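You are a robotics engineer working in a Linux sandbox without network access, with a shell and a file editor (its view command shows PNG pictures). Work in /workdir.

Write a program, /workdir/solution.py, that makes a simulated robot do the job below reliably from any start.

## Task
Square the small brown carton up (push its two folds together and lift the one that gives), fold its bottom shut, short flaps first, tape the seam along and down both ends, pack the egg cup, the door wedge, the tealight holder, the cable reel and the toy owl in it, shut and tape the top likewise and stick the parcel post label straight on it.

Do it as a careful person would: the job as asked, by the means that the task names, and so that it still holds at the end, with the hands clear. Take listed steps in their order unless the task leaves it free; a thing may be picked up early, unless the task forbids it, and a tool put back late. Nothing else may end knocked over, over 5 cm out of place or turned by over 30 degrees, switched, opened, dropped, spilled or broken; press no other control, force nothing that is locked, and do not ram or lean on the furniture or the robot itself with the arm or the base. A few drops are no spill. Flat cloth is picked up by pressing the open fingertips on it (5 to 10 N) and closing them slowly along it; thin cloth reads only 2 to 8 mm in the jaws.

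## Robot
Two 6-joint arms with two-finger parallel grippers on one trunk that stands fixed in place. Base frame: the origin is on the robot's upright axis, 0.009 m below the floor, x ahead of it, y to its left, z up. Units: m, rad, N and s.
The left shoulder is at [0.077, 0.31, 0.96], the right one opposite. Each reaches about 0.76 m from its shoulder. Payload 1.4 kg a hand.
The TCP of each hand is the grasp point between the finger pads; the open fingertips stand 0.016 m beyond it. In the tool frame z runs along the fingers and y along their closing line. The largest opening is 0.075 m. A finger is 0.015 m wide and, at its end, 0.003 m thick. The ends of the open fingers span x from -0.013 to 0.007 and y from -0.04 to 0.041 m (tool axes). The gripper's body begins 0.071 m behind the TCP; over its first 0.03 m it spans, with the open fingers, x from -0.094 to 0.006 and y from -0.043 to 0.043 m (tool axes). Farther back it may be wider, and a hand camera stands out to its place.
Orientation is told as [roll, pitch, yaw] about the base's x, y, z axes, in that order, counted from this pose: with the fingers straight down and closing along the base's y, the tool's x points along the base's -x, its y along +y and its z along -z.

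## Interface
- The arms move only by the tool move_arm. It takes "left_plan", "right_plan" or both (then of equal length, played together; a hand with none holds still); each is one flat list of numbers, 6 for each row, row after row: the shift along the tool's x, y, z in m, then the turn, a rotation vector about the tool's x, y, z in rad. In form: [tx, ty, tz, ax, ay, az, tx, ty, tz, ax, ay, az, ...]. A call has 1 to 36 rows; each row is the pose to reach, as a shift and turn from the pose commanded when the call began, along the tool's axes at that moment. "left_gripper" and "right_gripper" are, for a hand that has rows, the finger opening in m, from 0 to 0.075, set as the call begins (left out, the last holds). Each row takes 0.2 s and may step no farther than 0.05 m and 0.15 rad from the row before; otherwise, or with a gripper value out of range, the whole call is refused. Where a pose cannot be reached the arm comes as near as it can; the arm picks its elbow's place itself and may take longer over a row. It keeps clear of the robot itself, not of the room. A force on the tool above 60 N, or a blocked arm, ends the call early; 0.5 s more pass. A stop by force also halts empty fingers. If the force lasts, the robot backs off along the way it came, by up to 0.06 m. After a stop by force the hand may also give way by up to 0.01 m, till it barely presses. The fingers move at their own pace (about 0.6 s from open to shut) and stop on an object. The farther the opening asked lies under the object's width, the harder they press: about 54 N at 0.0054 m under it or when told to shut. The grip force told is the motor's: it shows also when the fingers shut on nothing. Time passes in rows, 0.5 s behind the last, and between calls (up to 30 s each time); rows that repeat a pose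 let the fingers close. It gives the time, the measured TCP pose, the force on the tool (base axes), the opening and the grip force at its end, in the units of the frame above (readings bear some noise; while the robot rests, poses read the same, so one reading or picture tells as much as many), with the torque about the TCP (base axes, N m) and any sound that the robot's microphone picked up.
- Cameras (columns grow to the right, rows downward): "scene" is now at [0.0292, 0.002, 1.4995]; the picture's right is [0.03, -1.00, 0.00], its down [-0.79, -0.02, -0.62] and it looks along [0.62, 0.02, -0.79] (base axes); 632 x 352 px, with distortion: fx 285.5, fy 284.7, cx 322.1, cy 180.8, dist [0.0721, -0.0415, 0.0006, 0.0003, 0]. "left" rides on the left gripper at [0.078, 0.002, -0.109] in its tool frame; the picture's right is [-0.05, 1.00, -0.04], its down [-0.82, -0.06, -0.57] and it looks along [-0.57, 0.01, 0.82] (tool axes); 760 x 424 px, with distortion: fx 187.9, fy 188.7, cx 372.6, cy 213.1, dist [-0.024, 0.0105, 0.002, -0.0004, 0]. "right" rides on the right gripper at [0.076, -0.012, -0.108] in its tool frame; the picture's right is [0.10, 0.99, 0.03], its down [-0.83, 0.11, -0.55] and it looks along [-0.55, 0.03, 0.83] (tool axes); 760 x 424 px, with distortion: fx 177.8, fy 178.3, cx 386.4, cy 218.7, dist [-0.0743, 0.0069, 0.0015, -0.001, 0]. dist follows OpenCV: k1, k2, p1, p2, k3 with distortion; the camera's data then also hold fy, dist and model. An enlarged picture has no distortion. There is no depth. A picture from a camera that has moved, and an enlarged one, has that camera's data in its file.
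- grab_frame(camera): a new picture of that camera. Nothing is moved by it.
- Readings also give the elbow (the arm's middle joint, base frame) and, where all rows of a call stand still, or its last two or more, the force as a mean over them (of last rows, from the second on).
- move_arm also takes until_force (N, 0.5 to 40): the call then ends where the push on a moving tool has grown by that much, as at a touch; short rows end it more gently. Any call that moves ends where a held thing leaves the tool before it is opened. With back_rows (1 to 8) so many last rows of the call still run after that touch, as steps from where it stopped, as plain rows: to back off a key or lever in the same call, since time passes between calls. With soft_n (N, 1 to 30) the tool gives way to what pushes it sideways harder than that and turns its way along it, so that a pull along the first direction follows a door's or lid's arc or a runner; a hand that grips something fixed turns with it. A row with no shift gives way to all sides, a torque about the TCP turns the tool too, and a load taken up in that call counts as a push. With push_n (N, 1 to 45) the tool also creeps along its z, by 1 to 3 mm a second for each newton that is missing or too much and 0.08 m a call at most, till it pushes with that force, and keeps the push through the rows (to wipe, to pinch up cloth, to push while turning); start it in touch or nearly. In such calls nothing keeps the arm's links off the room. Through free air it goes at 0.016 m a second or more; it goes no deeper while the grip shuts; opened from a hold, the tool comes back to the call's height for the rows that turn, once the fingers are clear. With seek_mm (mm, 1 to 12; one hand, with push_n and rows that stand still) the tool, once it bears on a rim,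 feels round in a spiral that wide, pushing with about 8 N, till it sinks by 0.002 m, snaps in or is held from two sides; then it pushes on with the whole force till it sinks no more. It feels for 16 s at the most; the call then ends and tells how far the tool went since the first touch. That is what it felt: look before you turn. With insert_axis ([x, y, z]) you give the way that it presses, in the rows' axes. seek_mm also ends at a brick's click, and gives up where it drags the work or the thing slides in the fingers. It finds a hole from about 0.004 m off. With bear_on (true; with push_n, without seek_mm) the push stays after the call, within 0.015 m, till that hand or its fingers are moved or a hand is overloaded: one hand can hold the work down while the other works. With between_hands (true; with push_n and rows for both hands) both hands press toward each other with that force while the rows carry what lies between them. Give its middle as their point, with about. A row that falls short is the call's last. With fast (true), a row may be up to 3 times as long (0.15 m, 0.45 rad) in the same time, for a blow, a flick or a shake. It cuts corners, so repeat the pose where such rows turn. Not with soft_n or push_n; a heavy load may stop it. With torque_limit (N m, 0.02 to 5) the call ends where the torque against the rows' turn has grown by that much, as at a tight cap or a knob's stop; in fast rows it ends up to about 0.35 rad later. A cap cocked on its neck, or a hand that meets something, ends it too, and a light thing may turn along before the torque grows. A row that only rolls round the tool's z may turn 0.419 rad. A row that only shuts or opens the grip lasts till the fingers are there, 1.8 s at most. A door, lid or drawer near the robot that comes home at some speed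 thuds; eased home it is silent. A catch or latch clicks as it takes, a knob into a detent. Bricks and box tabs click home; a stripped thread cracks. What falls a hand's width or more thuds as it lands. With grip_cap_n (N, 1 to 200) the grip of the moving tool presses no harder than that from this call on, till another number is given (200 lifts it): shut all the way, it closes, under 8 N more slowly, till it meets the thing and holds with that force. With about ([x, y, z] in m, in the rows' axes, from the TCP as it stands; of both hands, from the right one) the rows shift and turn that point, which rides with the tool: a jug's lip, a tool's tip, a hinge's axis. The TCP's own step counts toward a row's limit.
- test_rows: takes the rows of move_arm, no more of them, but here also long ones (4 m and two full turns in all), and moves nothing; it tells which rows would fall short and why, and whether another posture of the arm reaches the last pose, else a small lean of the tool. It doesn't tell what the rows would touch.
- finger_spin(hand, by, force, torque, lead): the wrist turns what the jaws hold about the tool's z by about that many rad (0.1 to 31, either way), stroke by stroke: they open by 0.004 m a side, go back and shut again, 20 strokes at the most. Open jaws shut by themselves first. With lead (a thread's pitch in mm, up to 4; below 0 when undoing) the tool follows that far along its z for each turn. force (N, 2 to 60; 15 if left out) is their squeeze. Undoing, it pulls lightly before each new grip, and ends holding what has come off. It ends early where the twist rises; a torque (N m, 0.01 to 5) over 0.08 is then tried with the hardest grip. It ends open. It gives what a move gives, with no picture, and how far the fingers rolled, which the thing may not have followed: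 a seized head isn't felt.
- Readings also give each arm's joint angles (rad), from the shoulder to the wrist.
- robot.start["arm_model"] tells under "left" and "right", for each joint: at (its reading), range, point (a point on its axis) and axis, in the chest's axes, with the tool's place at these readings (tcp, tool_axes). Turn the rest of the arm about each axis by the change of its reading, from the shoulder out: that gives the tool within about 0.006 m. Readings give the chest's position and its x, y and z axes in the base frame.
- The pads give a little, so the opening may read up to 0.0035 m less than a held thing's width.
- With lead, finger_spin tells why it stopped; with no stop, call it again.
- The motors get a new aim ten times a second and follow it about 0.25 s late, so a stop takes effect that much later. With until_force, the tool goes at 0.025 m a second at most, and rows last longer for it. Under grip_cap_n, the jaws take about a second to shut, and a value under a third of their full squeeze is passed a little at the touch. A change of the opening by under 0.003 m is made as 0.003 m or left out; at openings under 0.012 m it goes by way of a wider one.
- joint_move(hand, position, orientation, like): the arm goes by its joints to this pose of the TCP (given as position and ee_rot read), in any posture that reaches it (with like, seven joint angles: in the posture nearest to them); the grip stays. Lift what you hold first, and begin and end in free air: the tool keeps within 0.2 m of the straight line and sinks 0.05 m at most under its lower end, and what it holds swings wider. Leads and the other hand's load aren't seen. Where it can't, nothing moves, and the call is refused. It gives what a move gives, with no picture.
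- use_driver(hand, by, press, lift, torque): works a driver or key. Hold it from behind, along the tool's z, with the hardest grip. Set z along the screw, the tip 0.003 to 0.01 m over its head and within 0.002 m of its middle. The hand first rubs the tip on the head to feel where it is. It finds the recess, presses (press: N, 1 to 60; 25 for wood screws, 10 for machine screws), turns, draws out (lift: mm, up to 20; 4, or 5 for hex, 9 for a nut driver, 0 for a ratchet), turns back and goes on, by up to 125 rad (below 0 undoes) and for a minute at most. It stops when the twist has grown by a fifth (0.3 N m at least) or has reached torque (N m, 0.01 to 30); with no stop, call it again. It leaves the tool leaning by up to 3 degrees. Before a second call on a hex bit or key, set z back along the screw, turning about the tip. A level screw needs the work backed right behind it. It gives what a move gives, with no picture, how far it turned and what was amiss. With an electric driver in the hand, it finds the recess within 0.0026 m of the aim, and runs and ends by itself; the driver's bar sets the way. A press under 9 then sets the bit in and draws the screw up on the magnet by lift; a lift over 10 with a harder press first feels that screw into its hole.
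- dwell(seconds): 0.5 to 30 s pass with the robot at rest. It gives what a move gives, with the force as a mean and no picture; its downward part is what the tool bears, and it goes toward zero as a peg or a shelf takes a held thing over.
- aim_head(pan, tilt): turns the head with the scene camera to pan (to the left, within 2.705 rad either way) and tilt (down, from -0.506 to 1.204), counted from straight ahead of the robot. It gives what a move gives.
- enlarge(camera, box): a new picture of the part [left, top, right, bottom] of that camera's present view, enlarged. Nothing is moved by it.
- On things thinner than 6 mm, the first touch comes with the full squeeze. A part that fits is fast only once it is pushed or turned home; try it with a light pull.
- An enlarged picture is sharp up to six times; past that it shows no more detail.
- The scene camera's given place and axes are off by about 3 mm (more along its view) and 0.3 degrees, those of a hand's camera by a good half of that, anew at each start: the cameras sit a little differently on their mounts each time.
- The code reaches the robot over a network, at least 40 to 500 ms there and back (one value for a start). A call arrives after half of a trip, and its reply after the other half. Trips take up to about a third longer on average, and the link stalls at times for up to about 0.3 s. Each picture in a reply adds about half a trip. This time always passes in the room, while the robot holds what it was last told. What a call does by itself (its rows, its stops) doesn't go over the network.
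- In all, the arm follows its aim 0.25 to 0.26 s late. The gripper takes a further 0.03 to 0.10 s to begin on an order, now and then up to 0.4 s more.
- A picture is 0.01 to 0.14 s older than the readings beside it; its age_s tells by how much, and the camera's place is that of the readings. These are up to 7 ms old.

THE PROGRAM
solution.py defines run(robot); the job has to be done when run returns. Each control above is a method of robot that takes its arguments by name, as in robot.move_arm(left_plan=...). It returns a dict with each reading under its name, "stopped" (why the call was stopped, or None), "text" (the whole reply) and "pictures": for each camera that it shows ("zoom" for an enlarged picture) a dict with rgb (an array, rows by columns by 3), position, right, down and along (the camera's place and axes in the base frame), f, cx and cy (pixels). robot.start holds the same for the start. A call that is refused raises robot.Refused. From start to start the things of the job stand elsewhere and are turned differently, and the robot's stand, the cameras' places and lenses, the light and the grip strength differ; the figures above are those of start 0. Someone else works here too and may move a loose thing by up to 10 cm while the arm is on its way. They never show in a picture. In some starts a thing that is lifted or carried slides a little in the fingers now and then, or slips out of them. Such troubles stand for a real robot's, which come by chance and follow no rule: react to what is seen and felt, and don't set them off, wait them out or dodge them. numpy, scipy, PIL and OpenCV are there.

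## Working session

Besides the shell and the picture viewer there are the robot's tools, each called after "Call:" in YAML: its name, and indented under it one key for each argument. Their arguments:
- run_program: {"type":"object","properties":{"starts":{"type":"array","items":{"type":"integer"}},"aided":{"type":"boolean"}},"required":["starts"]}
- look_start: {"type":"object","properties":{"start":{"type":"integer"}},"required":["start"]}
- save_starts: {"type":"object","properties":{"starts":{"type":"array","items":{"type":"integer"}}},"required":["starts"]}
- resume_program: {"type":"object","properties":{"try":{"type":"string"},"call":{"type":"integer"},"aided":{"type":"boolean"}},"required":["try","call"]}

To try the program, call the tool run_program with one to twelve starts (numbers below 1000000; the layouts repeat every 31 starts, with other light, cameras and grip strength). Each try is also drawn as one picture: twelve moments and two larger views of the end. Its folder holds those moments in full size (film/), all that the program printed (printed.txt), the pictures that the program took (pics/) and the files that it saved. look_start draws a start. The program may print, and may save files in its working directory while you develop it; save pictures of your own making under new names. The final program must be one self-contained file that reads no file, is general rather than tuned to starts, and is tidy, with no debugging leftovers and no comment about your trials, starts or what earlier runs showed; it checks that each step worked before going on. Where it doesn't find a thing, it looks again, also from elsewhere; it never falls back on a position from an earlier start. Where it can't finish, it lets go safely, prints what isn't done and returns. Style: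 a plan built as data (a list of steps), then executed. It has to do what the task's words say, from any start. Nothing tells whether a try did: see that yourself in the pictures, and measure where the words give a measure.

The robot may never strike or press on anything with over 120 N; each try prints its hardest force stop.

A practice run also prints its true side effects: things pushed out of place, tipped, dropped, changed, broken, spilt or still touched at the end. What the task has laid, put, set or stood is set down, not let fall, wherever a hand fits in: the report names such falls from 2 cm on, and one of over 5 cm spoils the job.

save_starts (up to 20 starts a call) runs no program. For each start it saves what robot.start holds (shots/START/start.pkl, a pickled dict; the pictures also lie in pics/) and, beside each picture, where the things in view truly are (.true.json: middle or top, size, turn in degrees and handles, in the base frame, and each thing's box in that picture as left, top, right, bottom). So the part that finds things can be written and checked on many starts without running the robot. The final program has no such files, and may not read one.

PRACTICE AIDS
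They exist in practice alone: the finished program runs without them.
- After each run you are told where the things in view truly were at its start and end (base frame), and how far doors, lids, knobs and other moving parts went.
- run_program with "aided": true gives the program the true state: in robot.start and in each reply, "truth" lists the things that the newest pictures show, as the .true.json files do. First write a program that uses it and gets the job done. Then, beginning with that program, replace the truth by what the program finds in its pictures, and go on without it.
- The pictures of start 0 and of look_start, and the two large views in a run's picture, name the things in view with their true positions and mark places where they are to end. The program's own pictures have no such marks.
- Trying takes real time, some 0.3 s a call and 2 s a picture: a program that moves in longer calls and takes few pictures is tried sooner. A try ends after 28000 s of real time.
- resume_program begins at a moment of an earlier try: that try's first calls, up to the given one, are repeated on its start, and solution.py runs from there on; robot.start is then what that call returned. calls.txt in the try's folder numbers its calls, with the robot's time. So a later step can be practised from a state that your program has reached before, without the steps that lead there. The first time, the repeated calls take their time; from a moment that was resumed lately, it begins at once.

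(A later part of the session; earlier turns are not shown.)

Call:
run_program:
  starts: [0]
  aided: true

```text
start 0: the program crashed; ended at 0 s after 1 calls; force stops 0; side effects: none; picture: runs/003_start0/film.png
truly, at the start (base frame, m): small brown carton middle [0.521, -0.143, 0.751], turned -82.0 degrees; egg cup middle [0.568, 0.104, 0.775], turned 25.0 degrees; small brown carton inside top [0.477, -0.149, 0.827], turned -82.0 degrees; door wedge middle [0.442, 0.177, 0.767], turned 55.0 degrees; tealight holder middle [0.473, 0.108, 0.767], turned -14.0 degrees; cable reel middle [0.508, 0.167, 0.765], turned -167.0 degrees; toy owl middle [0.519, 0.07, 0.772], turned 157.0 degrees; parcel post label middle [0.753, -0.106, 0.824], turned -77.0 degrees; small brown carton left bottom flap middle [0.432, -0.12, 0.757], turned to 0.0 degrees (shut 90.0, open 0.0); small brown carton front bottom flap middle [0.433, -0.155, 0.751], turned to 0.0 degrees (shut 90.0, open 0.0); small brown carton back bottom flap middle [0.453, -0.303, 0.76], turned to 0.0 degrees (shut 90.0, open 0.0); small brown carton left wall middle [0.516, -0.108, 0.757], turned to 2.0 degrees (shut 90.0, open 0.0); small brown carton back wall middle [0.541, -0.291, 0.76], turned to 178.0 degrees (shut 90.0, open 0.0); small brown carton left top flap middle [0.601, -0.097, 0.757], turned to 0.0 degrees (shut 90.0, open 0.0); small brown carton front top flap middle [0.609, -0.131, 0.751], turned to 0.0 degrees (shut 90.0, open 0.0); small brown carton back top flap middle [0.629, -0.279, 0.76], turned to 0.0 degrees (shut 90.0, open 0.0)
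truly, at the end (base frame, m): small brown carton middle [0.521, -0.143, 0.751], turned -82.0 degrees; egg cup middle [0.568, 0.104, 0.775], turned 25.0 degrees; small brown carton inside top [0.477, -0.149, 0.827], turned -82.0 degrees; door wedge middle [0.442, 0.177, 0.767], turned 55.0 degrees; tealight holder middle [0.473, 0.108, 0.767], turned -14.0 degrees; cable reel middle [0.508, 0.167, 0.765], turned -167.0 degrees; toy owl middle [0.519, 0.07, 0.772], turned 157.0 degrees; parcel post label middle [0.753, -0.106, 0.824], turned -77.0 degrees; small brown carton left bottom flap middle [0.432, -0.12, 0.757], turned to 0.0 degrees (shut 90.0, open 0.0); small brown carton front bottom flap middle [0.433, -0.155, 0.751], turned to 0.0 degrees (shut 90.0, open 0.0); small brown carton back bottom flap middle [0.453, -0.303, 0.76], turned to 0.0 degrees (shut 90.0, open 0.0); small brown carton left wall middle [0.516, -0.108, 0.757], turned to 2.0 degrees (shut 90.0, open 0.0); small brown carton back wall middle [0.541, -0.291, 0.76], turned to 178.0 degrees (shut 90.0, open 0.0); small brown carton left top flap middle [0.601, -0.097, 0.757], turned to 0.0 degrees (shut 90.0, open 0.0); small brown carton front top flap middle [0.609, -0.131, 0.751], turned to 0.0 degrees (shut 90.0, open 0.0); small brown carton back top flap middle [0.629, -0.279, 0.76], turned to 0.0 degrees (shut 90.0, open 0.0)
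truly, parts that move: small brown carton left bottom flap turns from 90 (shut) to 0 (open) degrees: 0 at the start, 0 to 0 on the way, 0 at the end; small brown carton front bottom flap turns from 90 (shut) to 0 (open) degrees: 0 at the start, 0 to 0 on the way, 0 at the end; small brown carton back bottom flap turns from 90 (shut) to 0 (open) degrees: 0 at the start, 0 to 0 on the way, 0 at the end; small brown carton left wall turns from 90 (shut) to 0 (open) degrees: 2 at the start, 2 to 2 on the way, 2 at the end; small brown carton back wall turns from 90 (shut) to 0 (open) degrees: 178 at the start, 178 to 178 on the way, 178 at the end; small brown carton left top flap turns from 90 (shut) to 0 (open) degrees: 0 at the start, 0 to 0 on the way, 0 at the end; small brown carton front top flap turns from 90 (shut) to 0 (open) degrees: 0 at the start, 0 to 0 on the way, 0 at the end; small brown carton back top flap turns from 90 (shut) to 0 (open) degrees: 0 at the start, 0 to 0 on the way, 0 at the end
Traceback (most recent call last):
  File "solution.py", line 4, in run
    r=robot.joint_move(hand='right',position=[0.2,-0.6,1.05],orientation=[0,0,-0.8])
Refused: it found no way there; nothing moved
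```

```bash
cd /workdir; mkdir -p src; cat > src/kin.py <<'EOF'
import math
import numpy as np
import cv2
from scipy.spatial.transform import Rotation
from scipy.optimize import least_squares

R_DOWN = np.diag([-1.0, 1.0, -1.0])
UP = np.array([0.0, 0.0, 1.0])


def vec(*a):
    return np.array(a, float)


def unit(v):
    v = np.asarray(v, float)
    return v / np.linalg.norm(v)


def rot(axis, angle):
    return cv2.Rodrigues(np.asarray(axis, float) * float(angle))[0]


def rotv(v):
    return cv2.Rodrigues(np.asarray(v, float))[0]


def rlog(R):
    return Rotation.from_matrix(R).as_rotvec()


def from_rpy(rpy):
    return Rotation.from_euler('xyz', rpy).as_matrix() @ R_DOWN


def to_rpy(R):
    return Rotation.from_matrix(R @ R_DOWN).as_euler('xyz')


class Kinematics:
    """One arm's joints, from the model that the robot gives."""
    LIVE = [0, 1, 3, 4, 5, 6]

    def __init__(self, model, chest):
        self.q0 = np.array(model['at'])[self.LIVE]
        self.lo, self.hi = np.array(model['range'])[self.LIVE].T
        self.points = np.array(model['point'])[self.LIVE] + chest
        self.axes = np.array([unit(a) for a in np.array(model['axis'])[self.LIVE]])
        self.tcp = np.array(model['tcp']) + chest
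        u, _, vt = np.linalg.svd(np.array(model['tool_axes']).T)
        self.R0 = u @ vt

    def forward(self, q):
        R, t = np.eye(3), np.zeros(3)
        points, axes = [], []
        for a, p, d in zip(self.axes, self.points, q - self.q0):
            points.append(R @ p + t)
            axes.append(R @ a)
            Rj = rot(a, d)
            t = R @ (p - Rj @ p) + t
            R = R @ Rj
        return R @ self.tcp + t, R @ self.R0, np.array(points), np.array(axes)

    def inverse(self, p, R, q):
        q = np.clip(q, self.lo, self.hi)
        for _ in range(40):
            pc, Rc, points, axes = self.forward(q)
            e = np.r_[p - pc, 0.2 * rlog(R @ Rc.T)]
            if np.linalg.norm(e) < 2e-4:
                break
            J = np.vstack([np.cross(axes, pc - points).T, 0.2 * axes.T])
            dq = np.linalg.solve(J.T @ J + 2e-4 * np.eye(6), J.T @ e)
            q = np.clip(q + dq * min(1.0, 0.4 / (np.abs(dq).max() + 1e-9)), self.lo, self.hi)
        return q, float(np.linalg.norm(e))
EOF
cat > tmp/t1.py <<'EOF'
import sys,pickle; sys.path.insert(0,'src')
from kin import *
np.set_printoptions(precision=4,suppress=True,linewidth=160)
s=pickle.load(open('shots/0/start.pkl','rb'))
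for h in ('left','right'):
    K=Kinematics(s['arm_model'][h],np.array(s['chest position']))
    p,R,pts,ax=K.forward(np.array([0,0,np.pi/2,np.pi/2,np.pi/2,0]))
    print(p,R,pts,ax,sep='\n')
for z in (0.75,0.85,0.95,1.0,1.05,1.1):
    print(z,[ (round(x,2)) for x in np.arange(0.1,0.9,0.025) if K.inverse(vec(x,-0.3,z),R_DOWN,K.q0)[1]<1e-3][::1])
EOF
python3 tmp/t1.py | sed 's/np.float64//g'
```

```text
[0.281  0.2999 1.0437]
[[-1.      0.     -0.0001]
 [ 0.      1.      0.0001]
 [ 0.0001  0.0001 -1.    ]]
[[0.06   0.2999 0.9191]
 [0.08   0.2998 0.96  ]
 [0.08   0.2999 1.224 ]
 [0.325  0.2999 1.284 ]
 [0.3645 0.2999 1.2099]
 [0.325  0.2999 1.1747]]
[[ 0.      0.     -1.    ]
 [ 0.0001  1.      0.    ]
 [ 0.0001  1.      0.    ]
 [ 0.0001  1.      0.    ]
 [ 1.     -0.0001 -0.0001]
 [ 0.0001 -0.      1.    ]]
[ 0.281  -0.3002  1.0437]
[[-1.      0.0001  0.0001]
 [ 0.0001  1.      0.    ]
 [-0.0001  0.     -1.    ]]
[[ 0.06   -0.3001  0.9191]
 [ 0.08   -0.3001  0.96  ]
 [ 0.08   -0.3001  1.224 ]
 [ 0.325  -0.3001  1.284 ]
 [ 0.3645 -0.3001  1.21  ]
 [ 0.325  -0.3001  1.1747]]
[[ 0.      0.      1.    ]
 [ 0.0001  1.      0.    ]
 [ 0.0001  1.      0.    ]
 [ 0.0001  1.      0.    ]
 [-1.      0.0001 -0.0001]
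 [ 0.0001  0.     -1.    ]]
0.75 [(0.12), (0.15), (0.18), (0.2), (0.22), (0.25), (0.27), (0.3), (0.32), (0.35), (0.37), (0.4), (0.42), (0.45), (0.47), (0.5), (0.52), (0.55)]
0.85 [(0.1), (0.12), (0.15), (0.18), (0.2), (0.22), (0.25), (0.27), (0.3), (0.32), (0.35), (0.37), (0.4), (0.42), (0.45), (0.47), (0.5), (0.52)]
0.95 [(0.1), (0.12), (0.15), (0.18), (0.2), (0.22), (0.25), (0.27), (0.3), (0.32), (0.35), (0.37), (0.4), (0.42), (0.45), (0.47)]
1.0 [(0.15), (0.18), (0.2), (0.22), (0.25), (0.27), (0.3), (0.32), (0.35), (0.37), (0.4)]
1.05 []
1.1 []
```

```bash
cd /workdir; cat > solution.py <<'EOF'
import numpy as np, pickle
def run(robot):
    s=robot.start
    r=robot.joint_move(hand='right',position=[0.12,-0.52,1.0],orientation=[0,0,-1.2])
    print(r['text'])
    r=robot.grab_frame(camera='scene')
    print(r['text'])
    print(r.keys())
    for t in r['truth']: 
        if 'carton' not in t['name']: print(t)
    for box in ([370,35,515,140],[325,110,395,165],[440,130,560,220],[320,160,480,255],[230,165,335,255]):
        r=robot.enlarge(camera='scene',box=box)
        print(r['text'][-300:], {k:(v if k!='rgb' else v.shape) for k,v in r['pictures']['zoom'].items()})
    r=robot.move_arm(right_plan=[0,0,0.01,0,0,0])
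    print(r['text']); print(r.keys(), r['pictures'].keys())
    r=robot.test_rows(right_plan=[0,0,0.01,0,0,0, 0,0,-0.3,0,0,0])
    print(r['text']); print(r.keys())
EOF
```

```text
(no output)
```

Call:
run_program:
  starts: [0]
  aided: true

```text
start 0: the program ran to its end; ended at 4 s after 9 calls; force stops 0; side effects: none; picture: runs/004_start0/film.png
truly, at the start (base frame, m): small brown carton middle [0.521, -0.143, 0.751], turned -82.0 degrees; egg cup middle [0.568, 0.104, 0.775], turned 25.0 degrees; small brown carton inside top [0.477, -0.149, 0.827], turned -82.0 degrees; door wedge middle [0.442, 0.177, 0.767], turned 55.0 degrees; tealight holder middle [0.473, 0.108, 0.767], turned -14.0 degrees; cable reel middle [0.508, 0.167, 0.765], turned -167.0 degrees; toy owl middle [0.519, 0.07, 0.772], turned 157.0 degrees; parcel post label middle [0.753, -0.106, 0.824], turned -77.0 degrees; small brown carton left bottom flap middle [0.432, -0.12, 0.757], turned to 0.0 degrees (shut 90.0, open 0.0); small brown carton front bottom flap middle [0.433, -0.155, 0.751], turned to 0.0 degrees (shut 90.0, open 0.0); small brown carton back bottom flap middle [0.453, -0.303, 0.76], turned to 0.0 degrees (shut 90.0, open 0.0); small brown carton left wall middle [0.516, -0.108, 0.757], turned to 2.0 degrees (shut 90.0, open 0.0); small brown carton back wall middle [0.541, -0.291, 0.76], turned to 178.0 degrees (shut 90.0, open 0.0); small brown carton left top flap middle [0.601, -0.097, 0.757], turned to 0.0 degrees (shut 90.0, open 0.0); small brown carton front top flap middle [0.609, -0.131, 0.751], turned to 0.0 degrees (shut 90.0, open 0.0); small brown carton back top flap middle [0.629, -0.279, 0.76], turned to 0.0 degrees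 (shut 90.0, open 0.0)
truly, at the end (base frame, m): small brown carton middle [0.521, -0.143, 0.751], turned -82.0 degrees; egg cup middle [0.568, 0.104, 0.775], turned 25.0 degrees; small brown carton inside top [0.477, -0.149, 0.827], turned -82.0 degrees; door wedge middle [0.442, 0.177, 0.767], turned 55.0 degrees; tealight holder middle [0.473, 0.108, 0.767], turned -14.0 degrees; cable reel middle [0.508, 0.167, 0.765], turned -167.0 degrees; toy owl middle [0.519, 0.07, 0.772], turned 157.0 degrees; parcel post label middle [0.753, -0.106, 0.824], turned -77.0 degrees; order tray middle [0.491, 0.131, 0.756], turned -132.0 degrees
truly, parts that move: small brown carton left bottom flap turns from 90 (shut) to 0 (open) degrees: 0 at the start, 0 to 0 on the way, 0 at the end; small brown carton front bottom flap turns from 90 (shut) to 0 (open) degrees: 0 at the start, 0 to 0 on the way, 0 at the end; small brown carton back bottom flap turns from 90 (shut) to 0 (open) degrees: 0 at the start, 0 to 0 on the way, 0 at the end; small brown carton left wall turns from 90 (shut) to 0 (open) degrees: 2 at the start, 2 to 2 on the way, 2 at the end; small brown carton back wall turns from 90 (shut) to 0 (open) degrees: 178 at the start, 178 to 178 on the way, 178 at the end; small brown carton left top flap turns from 90 (shut) to 0 (open) degrees: 0 at the start, 0 to 0 on the way, 0 at the end; small brown carton front top flap turns from 90 (shut) to 0 (open) degrees: 0 at the start, 0 to 0 on the way, 0 at the end; small brown carton back top flap turns from 90 (shut) to 0 (open) degrees: 0 at the start, 0 to 0 on the way, 0 at the end
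 'cx': 74.8, 'cy': 452.1, 'age_s': 0.044, 'rgb': (351, 632, 3)}
3.94 times; it has an f, cx and cy of its own {'position': array([0.0292, 0.002 , 1.4995]), 'right': array([ 0.0266, -0.9996,  0.    ]), 'down': array([-0.7871, -0.0209, -0.6164]), 'along': array([ 0.6162,  0.0164, -0.7874]), 'f': 1125.2, 'cx': -368.4, 'cy': 198.2, 'age_s': 0.043, 'rgb': (351, 632, 3)}
3.70 times; it has an f, cx and cy of its own {'position': array([0.0292, 0.002 , 1.4995]), 'right': array([ 0.0266, -0.9996,  0.    ]), 'down': array([-0.7871, -0.0209, -0.6164]), 'along': array([ 0.6162,  0.0164, -0.7874]), 'f': 1056.8, 'cx': 32.8, 'cy': 77.0, 'age_s': 0.029, 'rgb': (351, 632, 3)}
3.91 times; it has an f, cx and cy of its own {'position': array([0.0292, 0.002 , 1.4995]), 'right': array([ 0.0266, -0.9996,  0.    ]), 'down': array([-0.7871, -0.0209, -0.6164]), 'along': array([ 0.6162,  0.0164, -0.7874]), 'f': 1115.9, 'cx': 469.4, 'cy': 61.7, 'age_s': 0.019, 'rgb': (351, 632, 3)}
clock: 4.0
left_position: [0.27, 0.4505, 0.9634]
left_ee_rot: [0.007, 0.012, 0.002]
left_wrist_force: [0.3, -0.4, -0.6]
left_torque: [0.02, -0.02, -0.01]
left_gripper_width: 0.0751
left_grip_force: 0.0
left_joint angles: [-0.527, 0.096, 0.0, 1.792, 1.26, 1.583, -0.525]
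left_elbow: [0.0991, 0.3231, 1.223]
right_position: [0.1205, -0.5205, 0.9899]
right_ee_rot: [-0.003, 0.007, -1.199]
right_wrist_force: [1.7, -1.8, 1.3]
right_torque: [0.04, 0.04, 0.01]
right_gripper_width: 0.0751
right_grip_force: 0.1
right_joint angles: [-1.285, 0.007, 0.0, 1.78, 1.36, 1.574, -0.086]
right_elbow: [0.0659, -0.3208, 1.2242]
right joints allow a turn about the tool's z of: [2.269, -2.094]
chest position: [-0.0, -0.0001, 0.96]
chest axes: [[1.0, 0.0, 0.0], [0.0, 1.0, 0.0], [0.0, 0.0, 1.0]]
head pan, tilt: [0.026, 0.906]
dict_keys(['stopped', 'text', 'clock', 'left_position', 'left_ee_rot', 'left_wrist_force', 'left_torque', 'left_gripper_width', 'left_grip_force', 'left_joint angles', 'left_elbow', 'right_position', 'right_ee_rot', 'right_wrist_force', 'right_torque', 'right_gripper_width', 'right_grip_force', 'right_joint angles', 'right_elbow', "right joints allow a turn about the tool's z of", 'chest position', 'chest axes', 'head pan, tilt', 'truth', 'pictures']) dict_keys([])
right hand would fall short: row 2 (row 2: joint 4 at its end (1 is at the shoulder); short by 0.255 m and 0.0 rad; no clear posture reaches the last pose from here)
dict_keys(['stopped', 'text', 'right hand would fall short', 'truth', 'pictures'])
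```

```bash
cd /workdir; ls runs/004_start0 runs/004_start0/pics runs/004_start0/film; cat runs/004_start0/calls.txt; python3 -c "
from PIL import Image
import glob
fs=sorted(glob.glob('runs/004_start0/pics/*.png'))
print(fs)
fs=[f for f in fs if 'zoom' in f or 'scene' in f][-6:]
W=Image.new('RGB',(632*2,352*3))
for i,f in enumerate(fs):
    W.paste(Image.open(f),((i%2)*632,(i//2)*352))
W.save('tmp/a.png')
"
```

```text
runs/004_start0:
calls.txt
film
film.png
pics
printed.txt
solution.py

runs/004_start0/film:
00_0s.png
01_0s.png
02_0s.png
03_2s.png
04_2s.png
05_2s.png
06_2s.png
07_2s.png
08_2s.png
09_4s.png
10_4s.png
11_4s.png

runs/004_start0/pics:
000_left.json
000_left.png
000_right.json
000_right.png
000_scene.json
000_scene.png
002_scene.json
002_scene.png
003_zoom.json
003_zoom.png
004_zoom.json
004_zoom.png
005_zoom.json
005_zoom.png
006_zoom.json
006_zoom.png
007_zoom.json
007_zoom.png
1 1.9 s joint_move
2 2.1 s grab_frame
3 2.2 s enlarge
4 2.5 s enlarge
5 2.6 s enlarge
6 2.9 s enlarge
7 3.1 s enlarge
8 4.0 s move_arm
9 4.1 s test_rows
['runs/004_start0/pics/000_left.png', 'runs/004_start0/pics/000_right.png', 'runs/004_start0/pics/000_scene.png', 'runs/004_start0/pics/002_scene.png', 'runs/004_start0/pics/003_zoom.png', 'runs/004_start0/pics/004_zoom.png', 'runs/004_start0/pics/005_zoom.png', 'runs/004_start0/pics/006_zoom.png', 'runs/004_start0/pics/007_zoom.png']
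```

View /workdir/tmp/a.png

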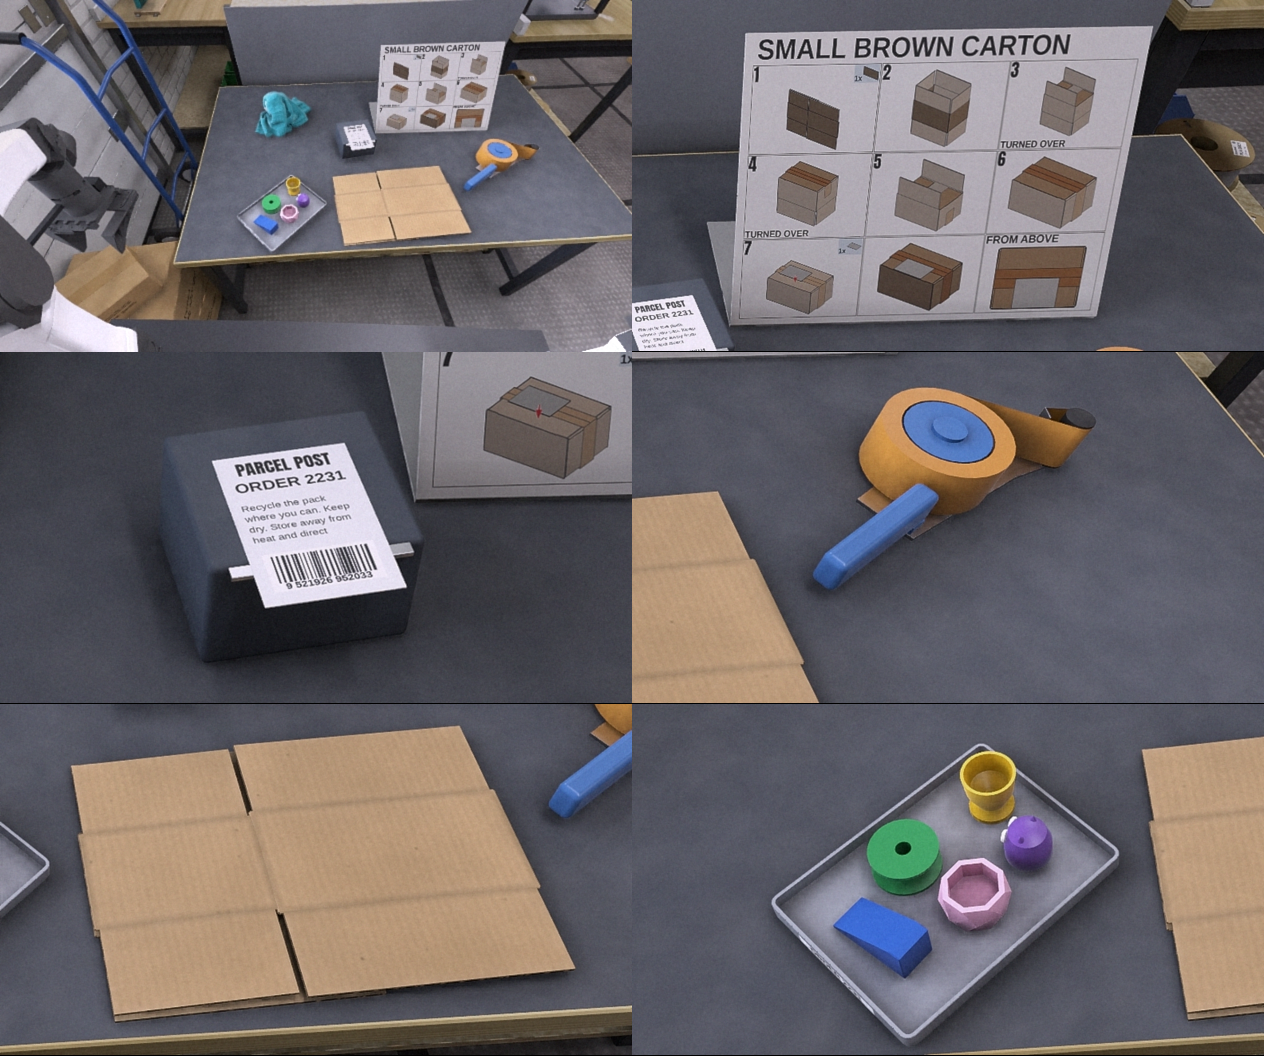

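View /workdir/runs/004_start0/film.png

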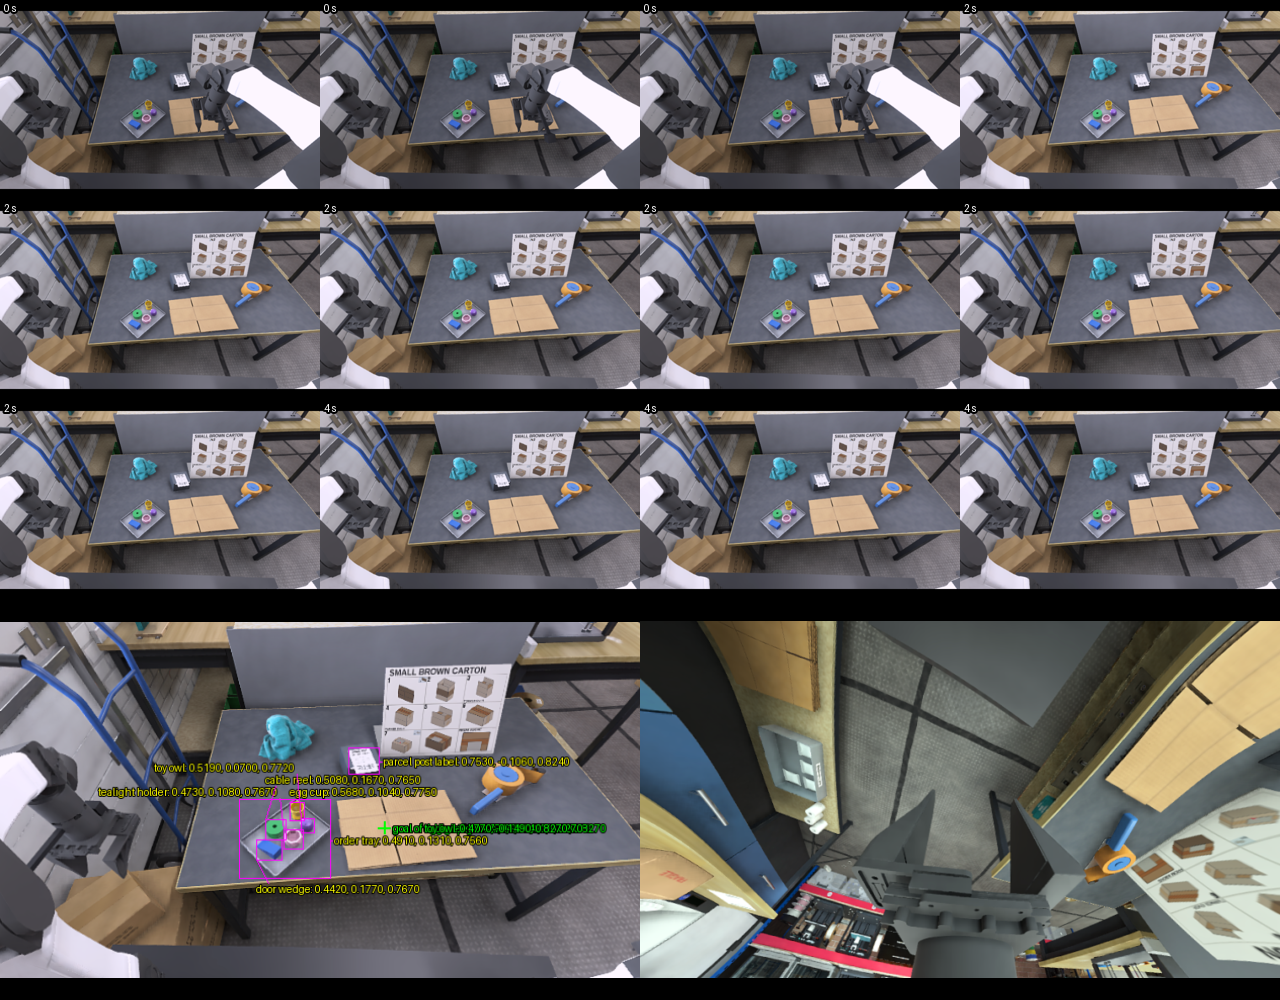

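```bash
cd /workdir; cat > src/rig.py <<'EOF'
from kin import *  # LOCAL

HANDS = ('left', 'right')


class Failed(Exception):
    """A step could not be done."""


class Pose:
    """A place and three axes (the columns of R) in the base frame."""

    def __init__(self, p, R=None):
        self.p = np.array(p, float)
        self.R = np.eye(3) if R is None else np.array(R, float)

    def __mul__(self, other):
        return Pose(self.p + self.R @ other.p, self.R @ other.R)

    def inv(self):
        return Pose(-self.R.T @ self.p, self.R.T)

    def at(self, *local):
        return np.asarray(local[0] if len(local) == 1 else local, float) @ self.R.T + self.p

    def local(self, points):
        return (np.asarray(points, float) - self.p) @ self.R

    def moved(self, shift):
        return Pose(self.p + shift, self.R)

    def back(self, distance):
        return Pose(self.p - distance * self.R[:, 2], self.R)

    def turned(self, axis, angle, about=None):
        R = rot(axis, angle)
        about = self.p if about is None else about
        return Pose(about + R @ (self.p - about), R @ self.R)

    def toward(self, other, share):
        return Pose(self.p + share * (other.p - self.p), rotv(share * rlog(other.R @ self.R.T)) @ self.R)

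    def __repr__(self):
        return '[%.4f %.4f %.4f | %.1f %.1f %.1f]' % (*self.p, *np.degrees(to_rpy(self.R)))


def axes(z, x):
    """Tool axes with the fingers along z and the camera's side toward x."""
    z = unit(z)
    y = unit(np.cross(z, x))
    return np.column_stack([np.cross(y, z), y, z])


def heading(yaw):
    return vec(math.cos(yaw), math.sin(yaw), 0)


def wrap(angle, period=2 * math.pi):
    return (angle + period / 2) % period - period / 2


class View:
    """A picture with its camera."""

    def __init__(self, d):
        self.rgb = np.ascontiguousarray(d['rgb']).astype(np.uint8)
        u, _, vt = np.linalg.svd(np.column_stack([d['right'], d['down'], d['along']]))
        self.pose = Pose(d['position'], u @ vt)
        self.K = np.array([[d['f'], 0, d['cx']], [0, d.get('fy', d['f']), d['cy']], [0, 0, 1.0]])
        self.dist = np.array(d.get('dist', np.zeros(5)), float)
        self.h, self.w = self.rgb.shape[:2]

    def project(self, points):
        c = self.pose.local(points)
        z = np.maximum(c[..., 2], 1e-4)
        x, y = c[..., 0] / z, c[..., 1] / z
        k1, k2, p1, p2, k3 = self.dist
        r2 = x * x + y * y
        g = 1 + r2 * (k1 + r2 * (k2 + r2 * k3))
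        xd = x * g + 2 * p1 * x * y + p2 * (r2 + 2 * x * x)
        yd = y * g + p1 * (r2 + 2 * y * y) + 2 * p2 * x * y
        return np.stack([self.K[0, 0] * xd + self.K[0, 2], self.K[1, 1] * yd + self.K[1, 2]], -1)

    def rays(self, pixels):
        pixels = np.asarray(pixels, float)
        n = cv2.undistortPointsIter(pixels.reshape(-1, 1, 2), self.K, self.dist, None, None,
                                    (cv2.TERM_CRITERIA_COUNT, 30, 0)).reshape(-1, 2)
        return (np.c_[n, np.ones(len(n))] @ self.pose.R.T).reshape(pixels.shape[:-1] + (3,))

    def on_level(self, pixels, z):
        d = self.rays(pixels)
        return self.pose.p + d * ((z - self.pose.p[2]) / d[..., 2])[..., None]


class Rig:
    """The robot's controls, in poses of the base frame."""

    def __init__(self, robot):
        self.robot = robot
        self.now = robot.start
        chest = np.array(robot.start['chest position'])
        self.kin = {h: Kinematics(robot.start['arm_model'][h], chest) for h in HANDS}
        self.aim = {h: self.pose(h) for h in HANDS}

    def pose(self, hand):
        return Pose(self.now[hand + '_position'], from_rpy(self.now[hand + '_ee_rot']))

    def joints(self, hand):
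        return np.array(self.now[hand + '_joint angles'])[Kinematics.LIVE]

    def width(self, hand):
        return self.now[hand + '_gripper_width']

    def force(self, hand):
        return np.array(self.now[hand + '_wrist_force'])

    def call(self, name, **arguments):
        reply = getattr(self.robot, name)(**arguments)
        if 'left_position' in reply:
            self.now = reply
        return reply

    def look(self, camera):
        return View(self.call('grab_frame', camera=camera)['pictures'][camera])

    def zoom(self, camera, box):
        return View(self.call('enlarge', camera=camera, box=[int(round(b)) for b in box])['pictures']['zoom'])

    def jump(self, hand, pose, like=None):
        more = {} if like is None else {'like': [float(v) for v in np.insert(like, 2, 0.0)]}
        self.call('joint_move', hand=hand, position=pose.p.tolist(), orientation=to_rpy(pose.R).tolist(), **more)
        self.aim[hand] = pose

    def move(self, paths, grips=None, step=0.03, turn=0.12, rest=0, **options):
        """Plays the hands' lists of poses together; tells why it stopped, if it did."""
        paths = {h: list(p) if isinstance(p, (list, tuple)) else [p] for h, p in paths.items()}
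        count = max(len(p) for p in paths.values())
        rows = {h: [] for h in paths}
        last = {h: self.aim[h] for h in paths}
        for i in range(count):
            goal = {h: p[min(i, len(p) - 1)] for h, p in paths.items()}
            n = max(max(np.linalg.norm(goal[h].p - last[h].p) / step,
                        np.linalg.norm(rlog(goal[h].R @ last[h].R.T)) / turn) for h in paths)
            n = max(1, math.ceil(n - 1e-6))
            for h in paths:
                rows[h] += [last[h].toward(goal[h], (k + 1) / n) for k in range(n)]
            last = goal
        for h in paths:
            rows[h] += [last[h]] * rest
        total = len(next(iter(rows.values())))
        for first in range(0, total, 36):
            arguments = dict(options)
            for h in paths:
                base = self.aim[h].inv()
                steps = [base * r for r in rows[h][first:first + 36]]
                arguments[h + '_plan'] = [float(v) for s in steps for v in (*s.p, *rlog(s.R))]
                if grips and h in grips and first == 0:
                    arguments[h + '_gripper'] = float(grips[h])
            stopped = self.call('move_arm', **arguments)['stopped']
            for h in paths:
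                self.aim[h] = self.pose(h) if stopped else rows[h][first:first + 36][-1]
            if stopped:
                return stopped
        return None

    def grip(self, hand, width, rows=4, **options):
        return self.move({hand: [self.aim[hand]] * rows}, {hand: width}, **options)
EOF
cat > build.py <<'EOF'
#!/usr/bin/env python3
"""usage: build.py part1 part2 ... -> solution.py (parts from src/ or a path); lines with '# LOCAL' are dropped"""
import sys,os
out=[]
for n in sys.argv[1:]:
    p=n if os.path.exists(n) and n.endswith('.py') else f'src/{n}.py'
    out.append(''.join(l for l in open(p) if '# LOCAL' not in l).strip('\n')+'\n')
open('solution.py','w').write('\n\n'.join(out))
compile(open('solution.py').read(),'solution.py','exec')
EOF
cat > mont.py <<'EOF'
#!/usr/bin/env python3
"""mont.py cols scale files... -> tmp/a.png"""
import sys,os
from PIL import Image, ImageDraw
cols=int(sys.argv[1]); sc=float(sys.argv[2]); fs=sys.argv[3:]
ims=[Image.open(f).convert('RGB') for f in fs]
ims=[i.resize((int(i.width*sc),int(i.height*sc)),Image.LANCZOS) for i in ims]
w=max(i.width for i in ims); h=max(i.height for i in ims)
W=Image.new('RGB',(w*min(cols,len(ims)),h*((len(ims)+cols-1)//cols)))
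d=ImageDraw.Draw(W)
for k,(i,f) in enumerate(zip(ims,fs)):
    W.paste(i,((k%cols)*w,(k//cols)*h)); d.text(((k%cols)*w+3,(k//cols)*h+2),os.path.basename(f)[:-4],fill=(255,255,0))
W.save('tmp/a.png'); print(W.size)
EOF
chmod +x build.py mont.py; mkdir -p exp; cat > exp/e1.py <<'EOF'
def zoom_at(g, cam, P, half):
    v=g.look(cam)
    c=v.project(P); 
    hw=half; hh=half*v.h/v.w
    c=np.clip(c,[hw,hh],[v.w-hw,v.h-hh])
    return g.zoom(cam,[c[0]-hw,c[1]-hh,c[0]+hw,c[1]+hh])
def run(robot):
    import os; print(os.getcwd())
    g=Rig(robot)
    g.jump('right',Pose([0.12,-0.52,1.0],from_rpy([0,0,-1.2])))
    v=g.look('scene')
    roll=v.on_level([498,150],0.81); head=v.on_level([530,147],0.81); hend=v.on_level([466,188],0.78)
    print(roll,head,hend)
    g.zoom('scene',[385,95,495,135])
    head[2]=0.78
    # look from the right side and from above
    for p,z in (([0.60,-0.72,0.80],[0.8,-0.1,-0.3]),([0.68,-0.66,0.88],[0.85,-0.45,-0.35]),([0.74,-0.56,0.86],[0.8,-0.6,-0.2]),([0.52,-0.62,0.80],[0.8,0.2,-0.3])):
        P=Pose(p,axes(z,UP))
        g.move({'right':[Pose([g.aim['right'].p[0],g.aim['right'].p[1],0.95],g.aim['right'].R),Pose([p[0],p[1],0.95],P.R),P]},rest=2)
        print(P,g.pose('right'),g.now['stopped'],g.joints('right'))
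        zoom_at(g,'right',head if p[0]>0.55 else roll-vec(0.02,0,0.03),130)
EOF
./build.py kin rig exp/e1.py
```

```text
(no output)
```

Call:
run_program:
  starts: [0]
  aided: true

```text
start 0: the program ran to its end; ended at 12 s after 15 calls; force stops 0; side effects: none; picture: runs/005_start0/film.png
truly, at the start (base frame, m): small brown carton middle [0.521, -0.143, 0.751], turned -82.0 degrees; egg cup middle [0.568, 0.104, 0.775], turned 25.0 degrees; small brown carton inside top [0.477, -0.149, 0.827], turned -82.0 degrees; door wedge middle [0.442, 0.177, 0.767], turned 55.0 degrees; tealight holder middle [0.473, 0.108, 0.767], turned -14.0 degrees; cable reel middle [0.508, 0.167, 0.765], turned -167.0 degrees; toy owl middle [0.519, 0.07, 0.772], turned 157.0 degrees; parcel post label middle [0.753, -0.106, 0.824], turned -77.0 degrees; small brown carton left bottom flap middle [0.432, -0.12, 0.757], turned to 0.0 degrees (shut 90.0, open 0.0); small brown carton front bottom flap middle [0.433, -0.155, 0.751], turned to 0.0 degrees (shut 90.0, open 0.0); small brown carton back bottom flap middle [0.453, -0.303, 0.76], turned to 0.0 degrees (shut 90.0, open 0.0); small brown carton left wall middle [0.516, -0.108, 0.757], turned to 2.0 degrees (shut 90.0, open 0.0); small brown carton back wall middle [0.541, -0.291, 0.76], turned to 178.0 degrees (shut 90.0, open 0.0); small brown carton left top flap middle [0.601, -0.097, 0.757], turned to 0.0 degrees (shut 90.0, open 0.0); small brown carton front top flap middle [0.609, -0.131, 0.751], turned to 0.0 degrees (shut 90.0, open 0.0); small brown carton back top flap middle [0.629, -0.279, 0.76], turned to 0.0 degrees (shut 90.0, open 0.0)
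truly, at the end (base frame, m): small brown carton middle [0.521, -0.143, 0.751], turned -82.0 degrees; egg cup middle [0.568, 0.104, 0.775], turned 25.0 degrees; small brown carton inside top [0.477, -0.149, 0.827], turned -82.0 degrees; door wedge middle [0.442, 0.177, 0.767], turned 55.0 degrees; tealight holder middle [0.473, 0.108, 0.767], turned -14.0 degrees; cable reel middle [0.508, 0.167, 0.765], turned -167.0 degrees; toy owl middle [0.519, 0.07, 0.772], turned 157.0 degrees; parcel post label middle [0.753, -0.106, 0.824], turned -77.0 degrees; blue tape gun middle [0.689, -0.55, 0.778], turned -52.0 degrees; small brown carton right bottom flap middle [0.462, -0.338, 0.753], turned to -0.0 degrees (shut 90.0, open 0.0); order tray middle [0.491, 0.131, 0.756], turned -132.0 degrees; small brown carton right wall middle [0.546, -0.326, 0.753], turned to 2.0 degrees (shut 90.0, open 0.0)
truly, parts that move: small brown carton left bottom flap turns from 90 (shut) to 0 (open) degrees: 0 at the start, 0 to 0 on the way, 0 at the end; small brown carton front bottom flap turns from 90 (shut) to 0 (open) degrees: 0 at the start, 0 to 0 on the way, 0 at the end; small brown carton back bottom flap turns from 90 (shut) to 0 (open) degrees: 0 at the start, 0 to 0 on the way, 0 at the end; small brown carton left wall turns from 90 (shut) to 0 (open) degrees: 2 at the start, 2 to 2 on the way, 2 at the end; small brown carton back wall turns from 90 (shut) to 0 (open) degrees: 178 at the start, 178 to 178 on the way, 178 at the end; small brown carton left top flap turns from 90 (shut) to 0 (open) degrees: 0 at the start, 0 to 0 on the way, 0 at the end; small brown carton front top flap turns from 90 (shut) to 0 (open) degrees: 0 at the start, 0 to 0 on the way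, 0 at the end; small brown carton back top flap turns from 90 (shut) to 0 (open) degrees: 0 at the start, 0 to 0 on the way, 0 at the end
/workdir/runs/005_start0
[ 0.71263789 -0.55597786  0.81      ] [ 0.72858655 -0.66274687  0.81      ] [ 0.57578941 -0.42842847  0.78      ]
[0.6000 -0.7200 0.8000 | 0.0 69.6 172.9] [0.4968 -0.6797 0.9576 | 24.3 55.3 -143.8] None [-0.983  0.812  1.297  0.401  0.696  2.054]
[0.6800 -0.6600 0.8800 | 0.0 70.0 152.1] [0.5015 -0.6678 0.9870 | 20.9 55.3 -145.6] None [-0.963  0.775  1.23   0.539  0.698  2.056]
[0.7400 -0.5600 0.8600 | -0.0 78.7 143.1] [0.5069 -0.6562 1.0344 | 21.5 54.9 -144.3] None [-0.941  0.723  1.126  0.688  0.71   2.058]
[0.5200 -0.6200 0.8000 | 0.0 70.0 -166.0] [0.5134 -0.6476 1.0651 | 22.0 54.6 -142.8] None [-0.922  0.724  1.002  0.806  0.712  2.056]
```

```bash
cd /workdir; cat > exp/e1.py <<'EOF'
def zoom_at(g, cam, P, half):
    v=g.look(cam)
    c=v.project(P); 
    hw=half; hh=half*v.h/v.w
    c=np.clip(c,[hw,hh],[v.w-hw,v.h-hh])
    return g.zoom(cam,[c[0]-hw,c[1]-hh,c[0]+hw,c[1]+hh])
def run(robot):
    g=Rig(robot)
    g.jump('right',Pose([0.12,-0.52,1.0],from_rpy([0,0,-1.2])))
    head=vec(0.74,-0.66,0.78); roll=vec(0.7,-0.55,0.78)
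    seen=False
    for p,rpy,tgt in (([0.60,-0.74,0.83],[0,-45,-35],head),([0.72,-0.66,0.90],[0,-70,-30],head),([0.66,-0.78,0.88],[0,-75,-25],head),([0.78,-0.48,0.90],[0,-75,-35],roll),([0.62,-0.60,0.83],[0,-45,-5],roll)):
        P=Pose(p,from_rpy(np.radians(rpy)))
        print(g.kin['right'].inverse(P.p,P.R,g.joints('right')))
        g.move({'right':[Pose([g.aim['right'].p[0],g.aim['right'].p[1],0.95],g.aim['right'].R),Pose([p[0],p[1],0.95],P.R),P]},rest=2)
        print(P,g.pose('right'),g.now['stopped'])
        zoom_at(g,'right',tgt,130)
        for t in g.now['truth']:
            if 'gun' in t['name'] and not seen: print(t); seen=True
    print([t['name'] for t in g.now['truth']])
EOF
./build.py kin rig exp/e1.py
```

```text
(no output)
```

Call:
run_program:
  starts: [0]
  aided: true

```text
start 0: the program ran to its end; ended at 12 s after 16 calls; force stops 0; side effects: none; picture: runs/006_start0/film.png
truly, at the start (base frame, m): small brown carton middle [0.521, -0.143, 0.751], turned -82.0 degrees; egg cup middle [0.568, 0.104, 0.775], turned 25.0 degrees; small brown carton inside top [0.477, -0.149, 0.827], turned -82.0 degrees; door wedge middle [0.442, 0.177, 0.767], turned 55.0 degrees; tealight holder middle [0.473, 0.108, 0.767], turned -14.0 degrees; cable reel middle [0.508, 0.167, 0.765], turned -167.0 degrees; toy owl middle [0.519, 0.07, 0.772], turned 157.0 degrees; parcel post label middle [0.753, -0.106, 0.824], turned -77.0 degrees; small brown carton left bottom flap middle [0.432, -0.12, 0.757], turned to 0.0 degrees (shut 90.0, open 0.0); small brown carton front bottom flap middle [0.433, -0.155, 0.751], turned to 0.0 degrees (shut 90.0, open 0.0); small brown carton back bottom flap middle [0.453, -0.303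, 0.76], turned to 0.0 degrees (shut 90.0, open 0.0); small brown carton left wall middle [0.516, -0.108, 0.757], turned to 2.0 degrees (shut 90.0, open 0.0); small brown carton back wall middle [0.541, -0.291, 0.76], turned to 178.0 degrees (shut 90.0, open 0.0); small brown carton left top flap middle [0.601, -0.097, 0.757], turned to 0.0 degrees (shut 90.0, open 0.0); small brown carton front top flap middle [0.609, -0.131, 0.751], turned to 0.0 degrees (shut 90.0, open 0.0); small brown carton back top flap middle [0.629, -0.279, 0.76], turned to 0.0 degrees (shut 90.0, open 0.0)
truly, at the end (base frame, m): small brown carton middle [0.521, -0.143, 0.751], turned -82.0 degrees; egg cup middle [0.568, 0.104, 0.775], turned 25.0 degrees; small brown carton inside top [0.477, -0.149, 0.827], turned -82.0 degrees; door wedge middle [0.442, 0.177, 0.767], turned 55.0 degrees; tealight holder middle [0.473, 0.108, 0.767], turned -14.0 degrees; cable reel middle [0.508, 0.167, 0.765], turned -167.0 degrees; toy owl middle [0.519, 0.07, 0.772], turned 157.0 degrees; parcel post label middle [0.753, -0.106, 0.824], turned -77.0 degrees; blue tape gun middle [0.689, -0.55, 0.778], turned -52.0 degrees; order tray middle [0.491, 0.131, 0.756], turned -132.0 degrees; small brown carton back bottom flap middle [0.453, -0.303, 0.76], turned to 0.0 degrees (shut 90.0, open 0.0)
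truly, parts that move: small brown carton left bottom flap turns from 90 (shut) to 0 (open) degrees: 0 at the start, 0 to 0 on the way, 0 at the end; small brown carton front bottom flap turns from 90 (shut) to 0 (open) degrees: 0 at the start, 0 to 0 on the way, 0 at the end; small brown carton back bottom flap turns from 90 (shut) to 0 (open) degrees: 0 at the start, 0 to 0 on the way, 0 at the end; small brown carton left wall turns from 90 (shut) to 0 (open) degrees: 2 at the start, 2 to 2 on the way, 2 at the end; small brown carton back wall turns from 90 (shut) to 0 (open) degrees: 178 at the start, 178 to 178 on the way, 178 at the end; small brown carton left top flap turns from 90 (shut) to 0 (open) degrees: 0 at the start, 0 to 0 on the way, 0 at the end; small brown carton front top flap turns from 90 (shut) to 0 (open) degrees: 0 at the start, 0 to 0 on the way, 0 at the end; small brown carton back top flap turns from 90 (shut) to 0 (open) degrees: 0 at the start, 0 to 0 on the way, 0 at the end
(array([-0.69359721,  1.54753798,  0.03491   ,  0.73898972,  1.51314336,
       -0.05713936]), 0.02260717613715005)
[0.6000 -0.7400 0.8300 | -0.0 -45.0 -35.0] [0.5100 -0.6992 0.9581 | 2.6 -37.8 -42.9] None
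{'name': 'blue tape gun', 'centre': [0.689, -0.55, 0.778], 'size': [0.307, 0.125, 0.058], 'yaw': -52.0, 'tilt': 0, 'foot_top_z': [0.749, 0.807], 'handles': [[0.617, -0.487, 0.778]]}
(array([-0.49357372,  1.50012505,  0.14956792,  0.25346288,  1.59851987,
        0.00990151]), 0.0076280900256800255)
[0.7200 -0.6600 0.9000 | -0.0 -70.0 -30.0] [0.5101 -0.6995 0.9606 | 2.6 -38.0 -42.9] None
(array([-0.72925702,  1.40444399,  0.49902182, -0.07974433,  1.29546042,
       -0.07467726]), 0.017142351267035033)
[0.6600 -0.7800 0.8800 | 0.0 -75.0 -25.0] [0.5101 -0.6995 0.9606 | 2.6 -38.0 -42.9] None
(array([-0.15642983,  1.46592017,  0.27008899,  0.12416141,  2.00836086,
        0.12556579]), 0.00019905791709322012)
[0.7800 -0.4800 0.9000 | 0.0 -75.0 -35.0] [0.5102 -0.6995 0.9609 | 2.6 -38.1 -42.9] None
(array([-0.55265737,  1.12523438,  0.84495928,  0.44176309,  1.24790934,
       -0.341155  ]), 0.00013219563048611513)
[0.6200 -0.6000 0.8300 | 0.0 -45.0 -5.0] [0.5095 -0.6989 0.9599 | 2.6 -37.8 -42.9] None
['small brown carton', 'egg cup', 'small brown carton inside', 'door wedge', 'tealight holder', 'cable reel', 'toy owl', 'parcel post label', 'blue tape gun', 'order tray', 'small brown carton back bottom flap']
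```

```bash
cd /workdir; ./mont.py 2 1 runs/006*/pics/*zoom.png runs/005*/pics/003_zoom.png
```

```text
(1520, 1266)
```

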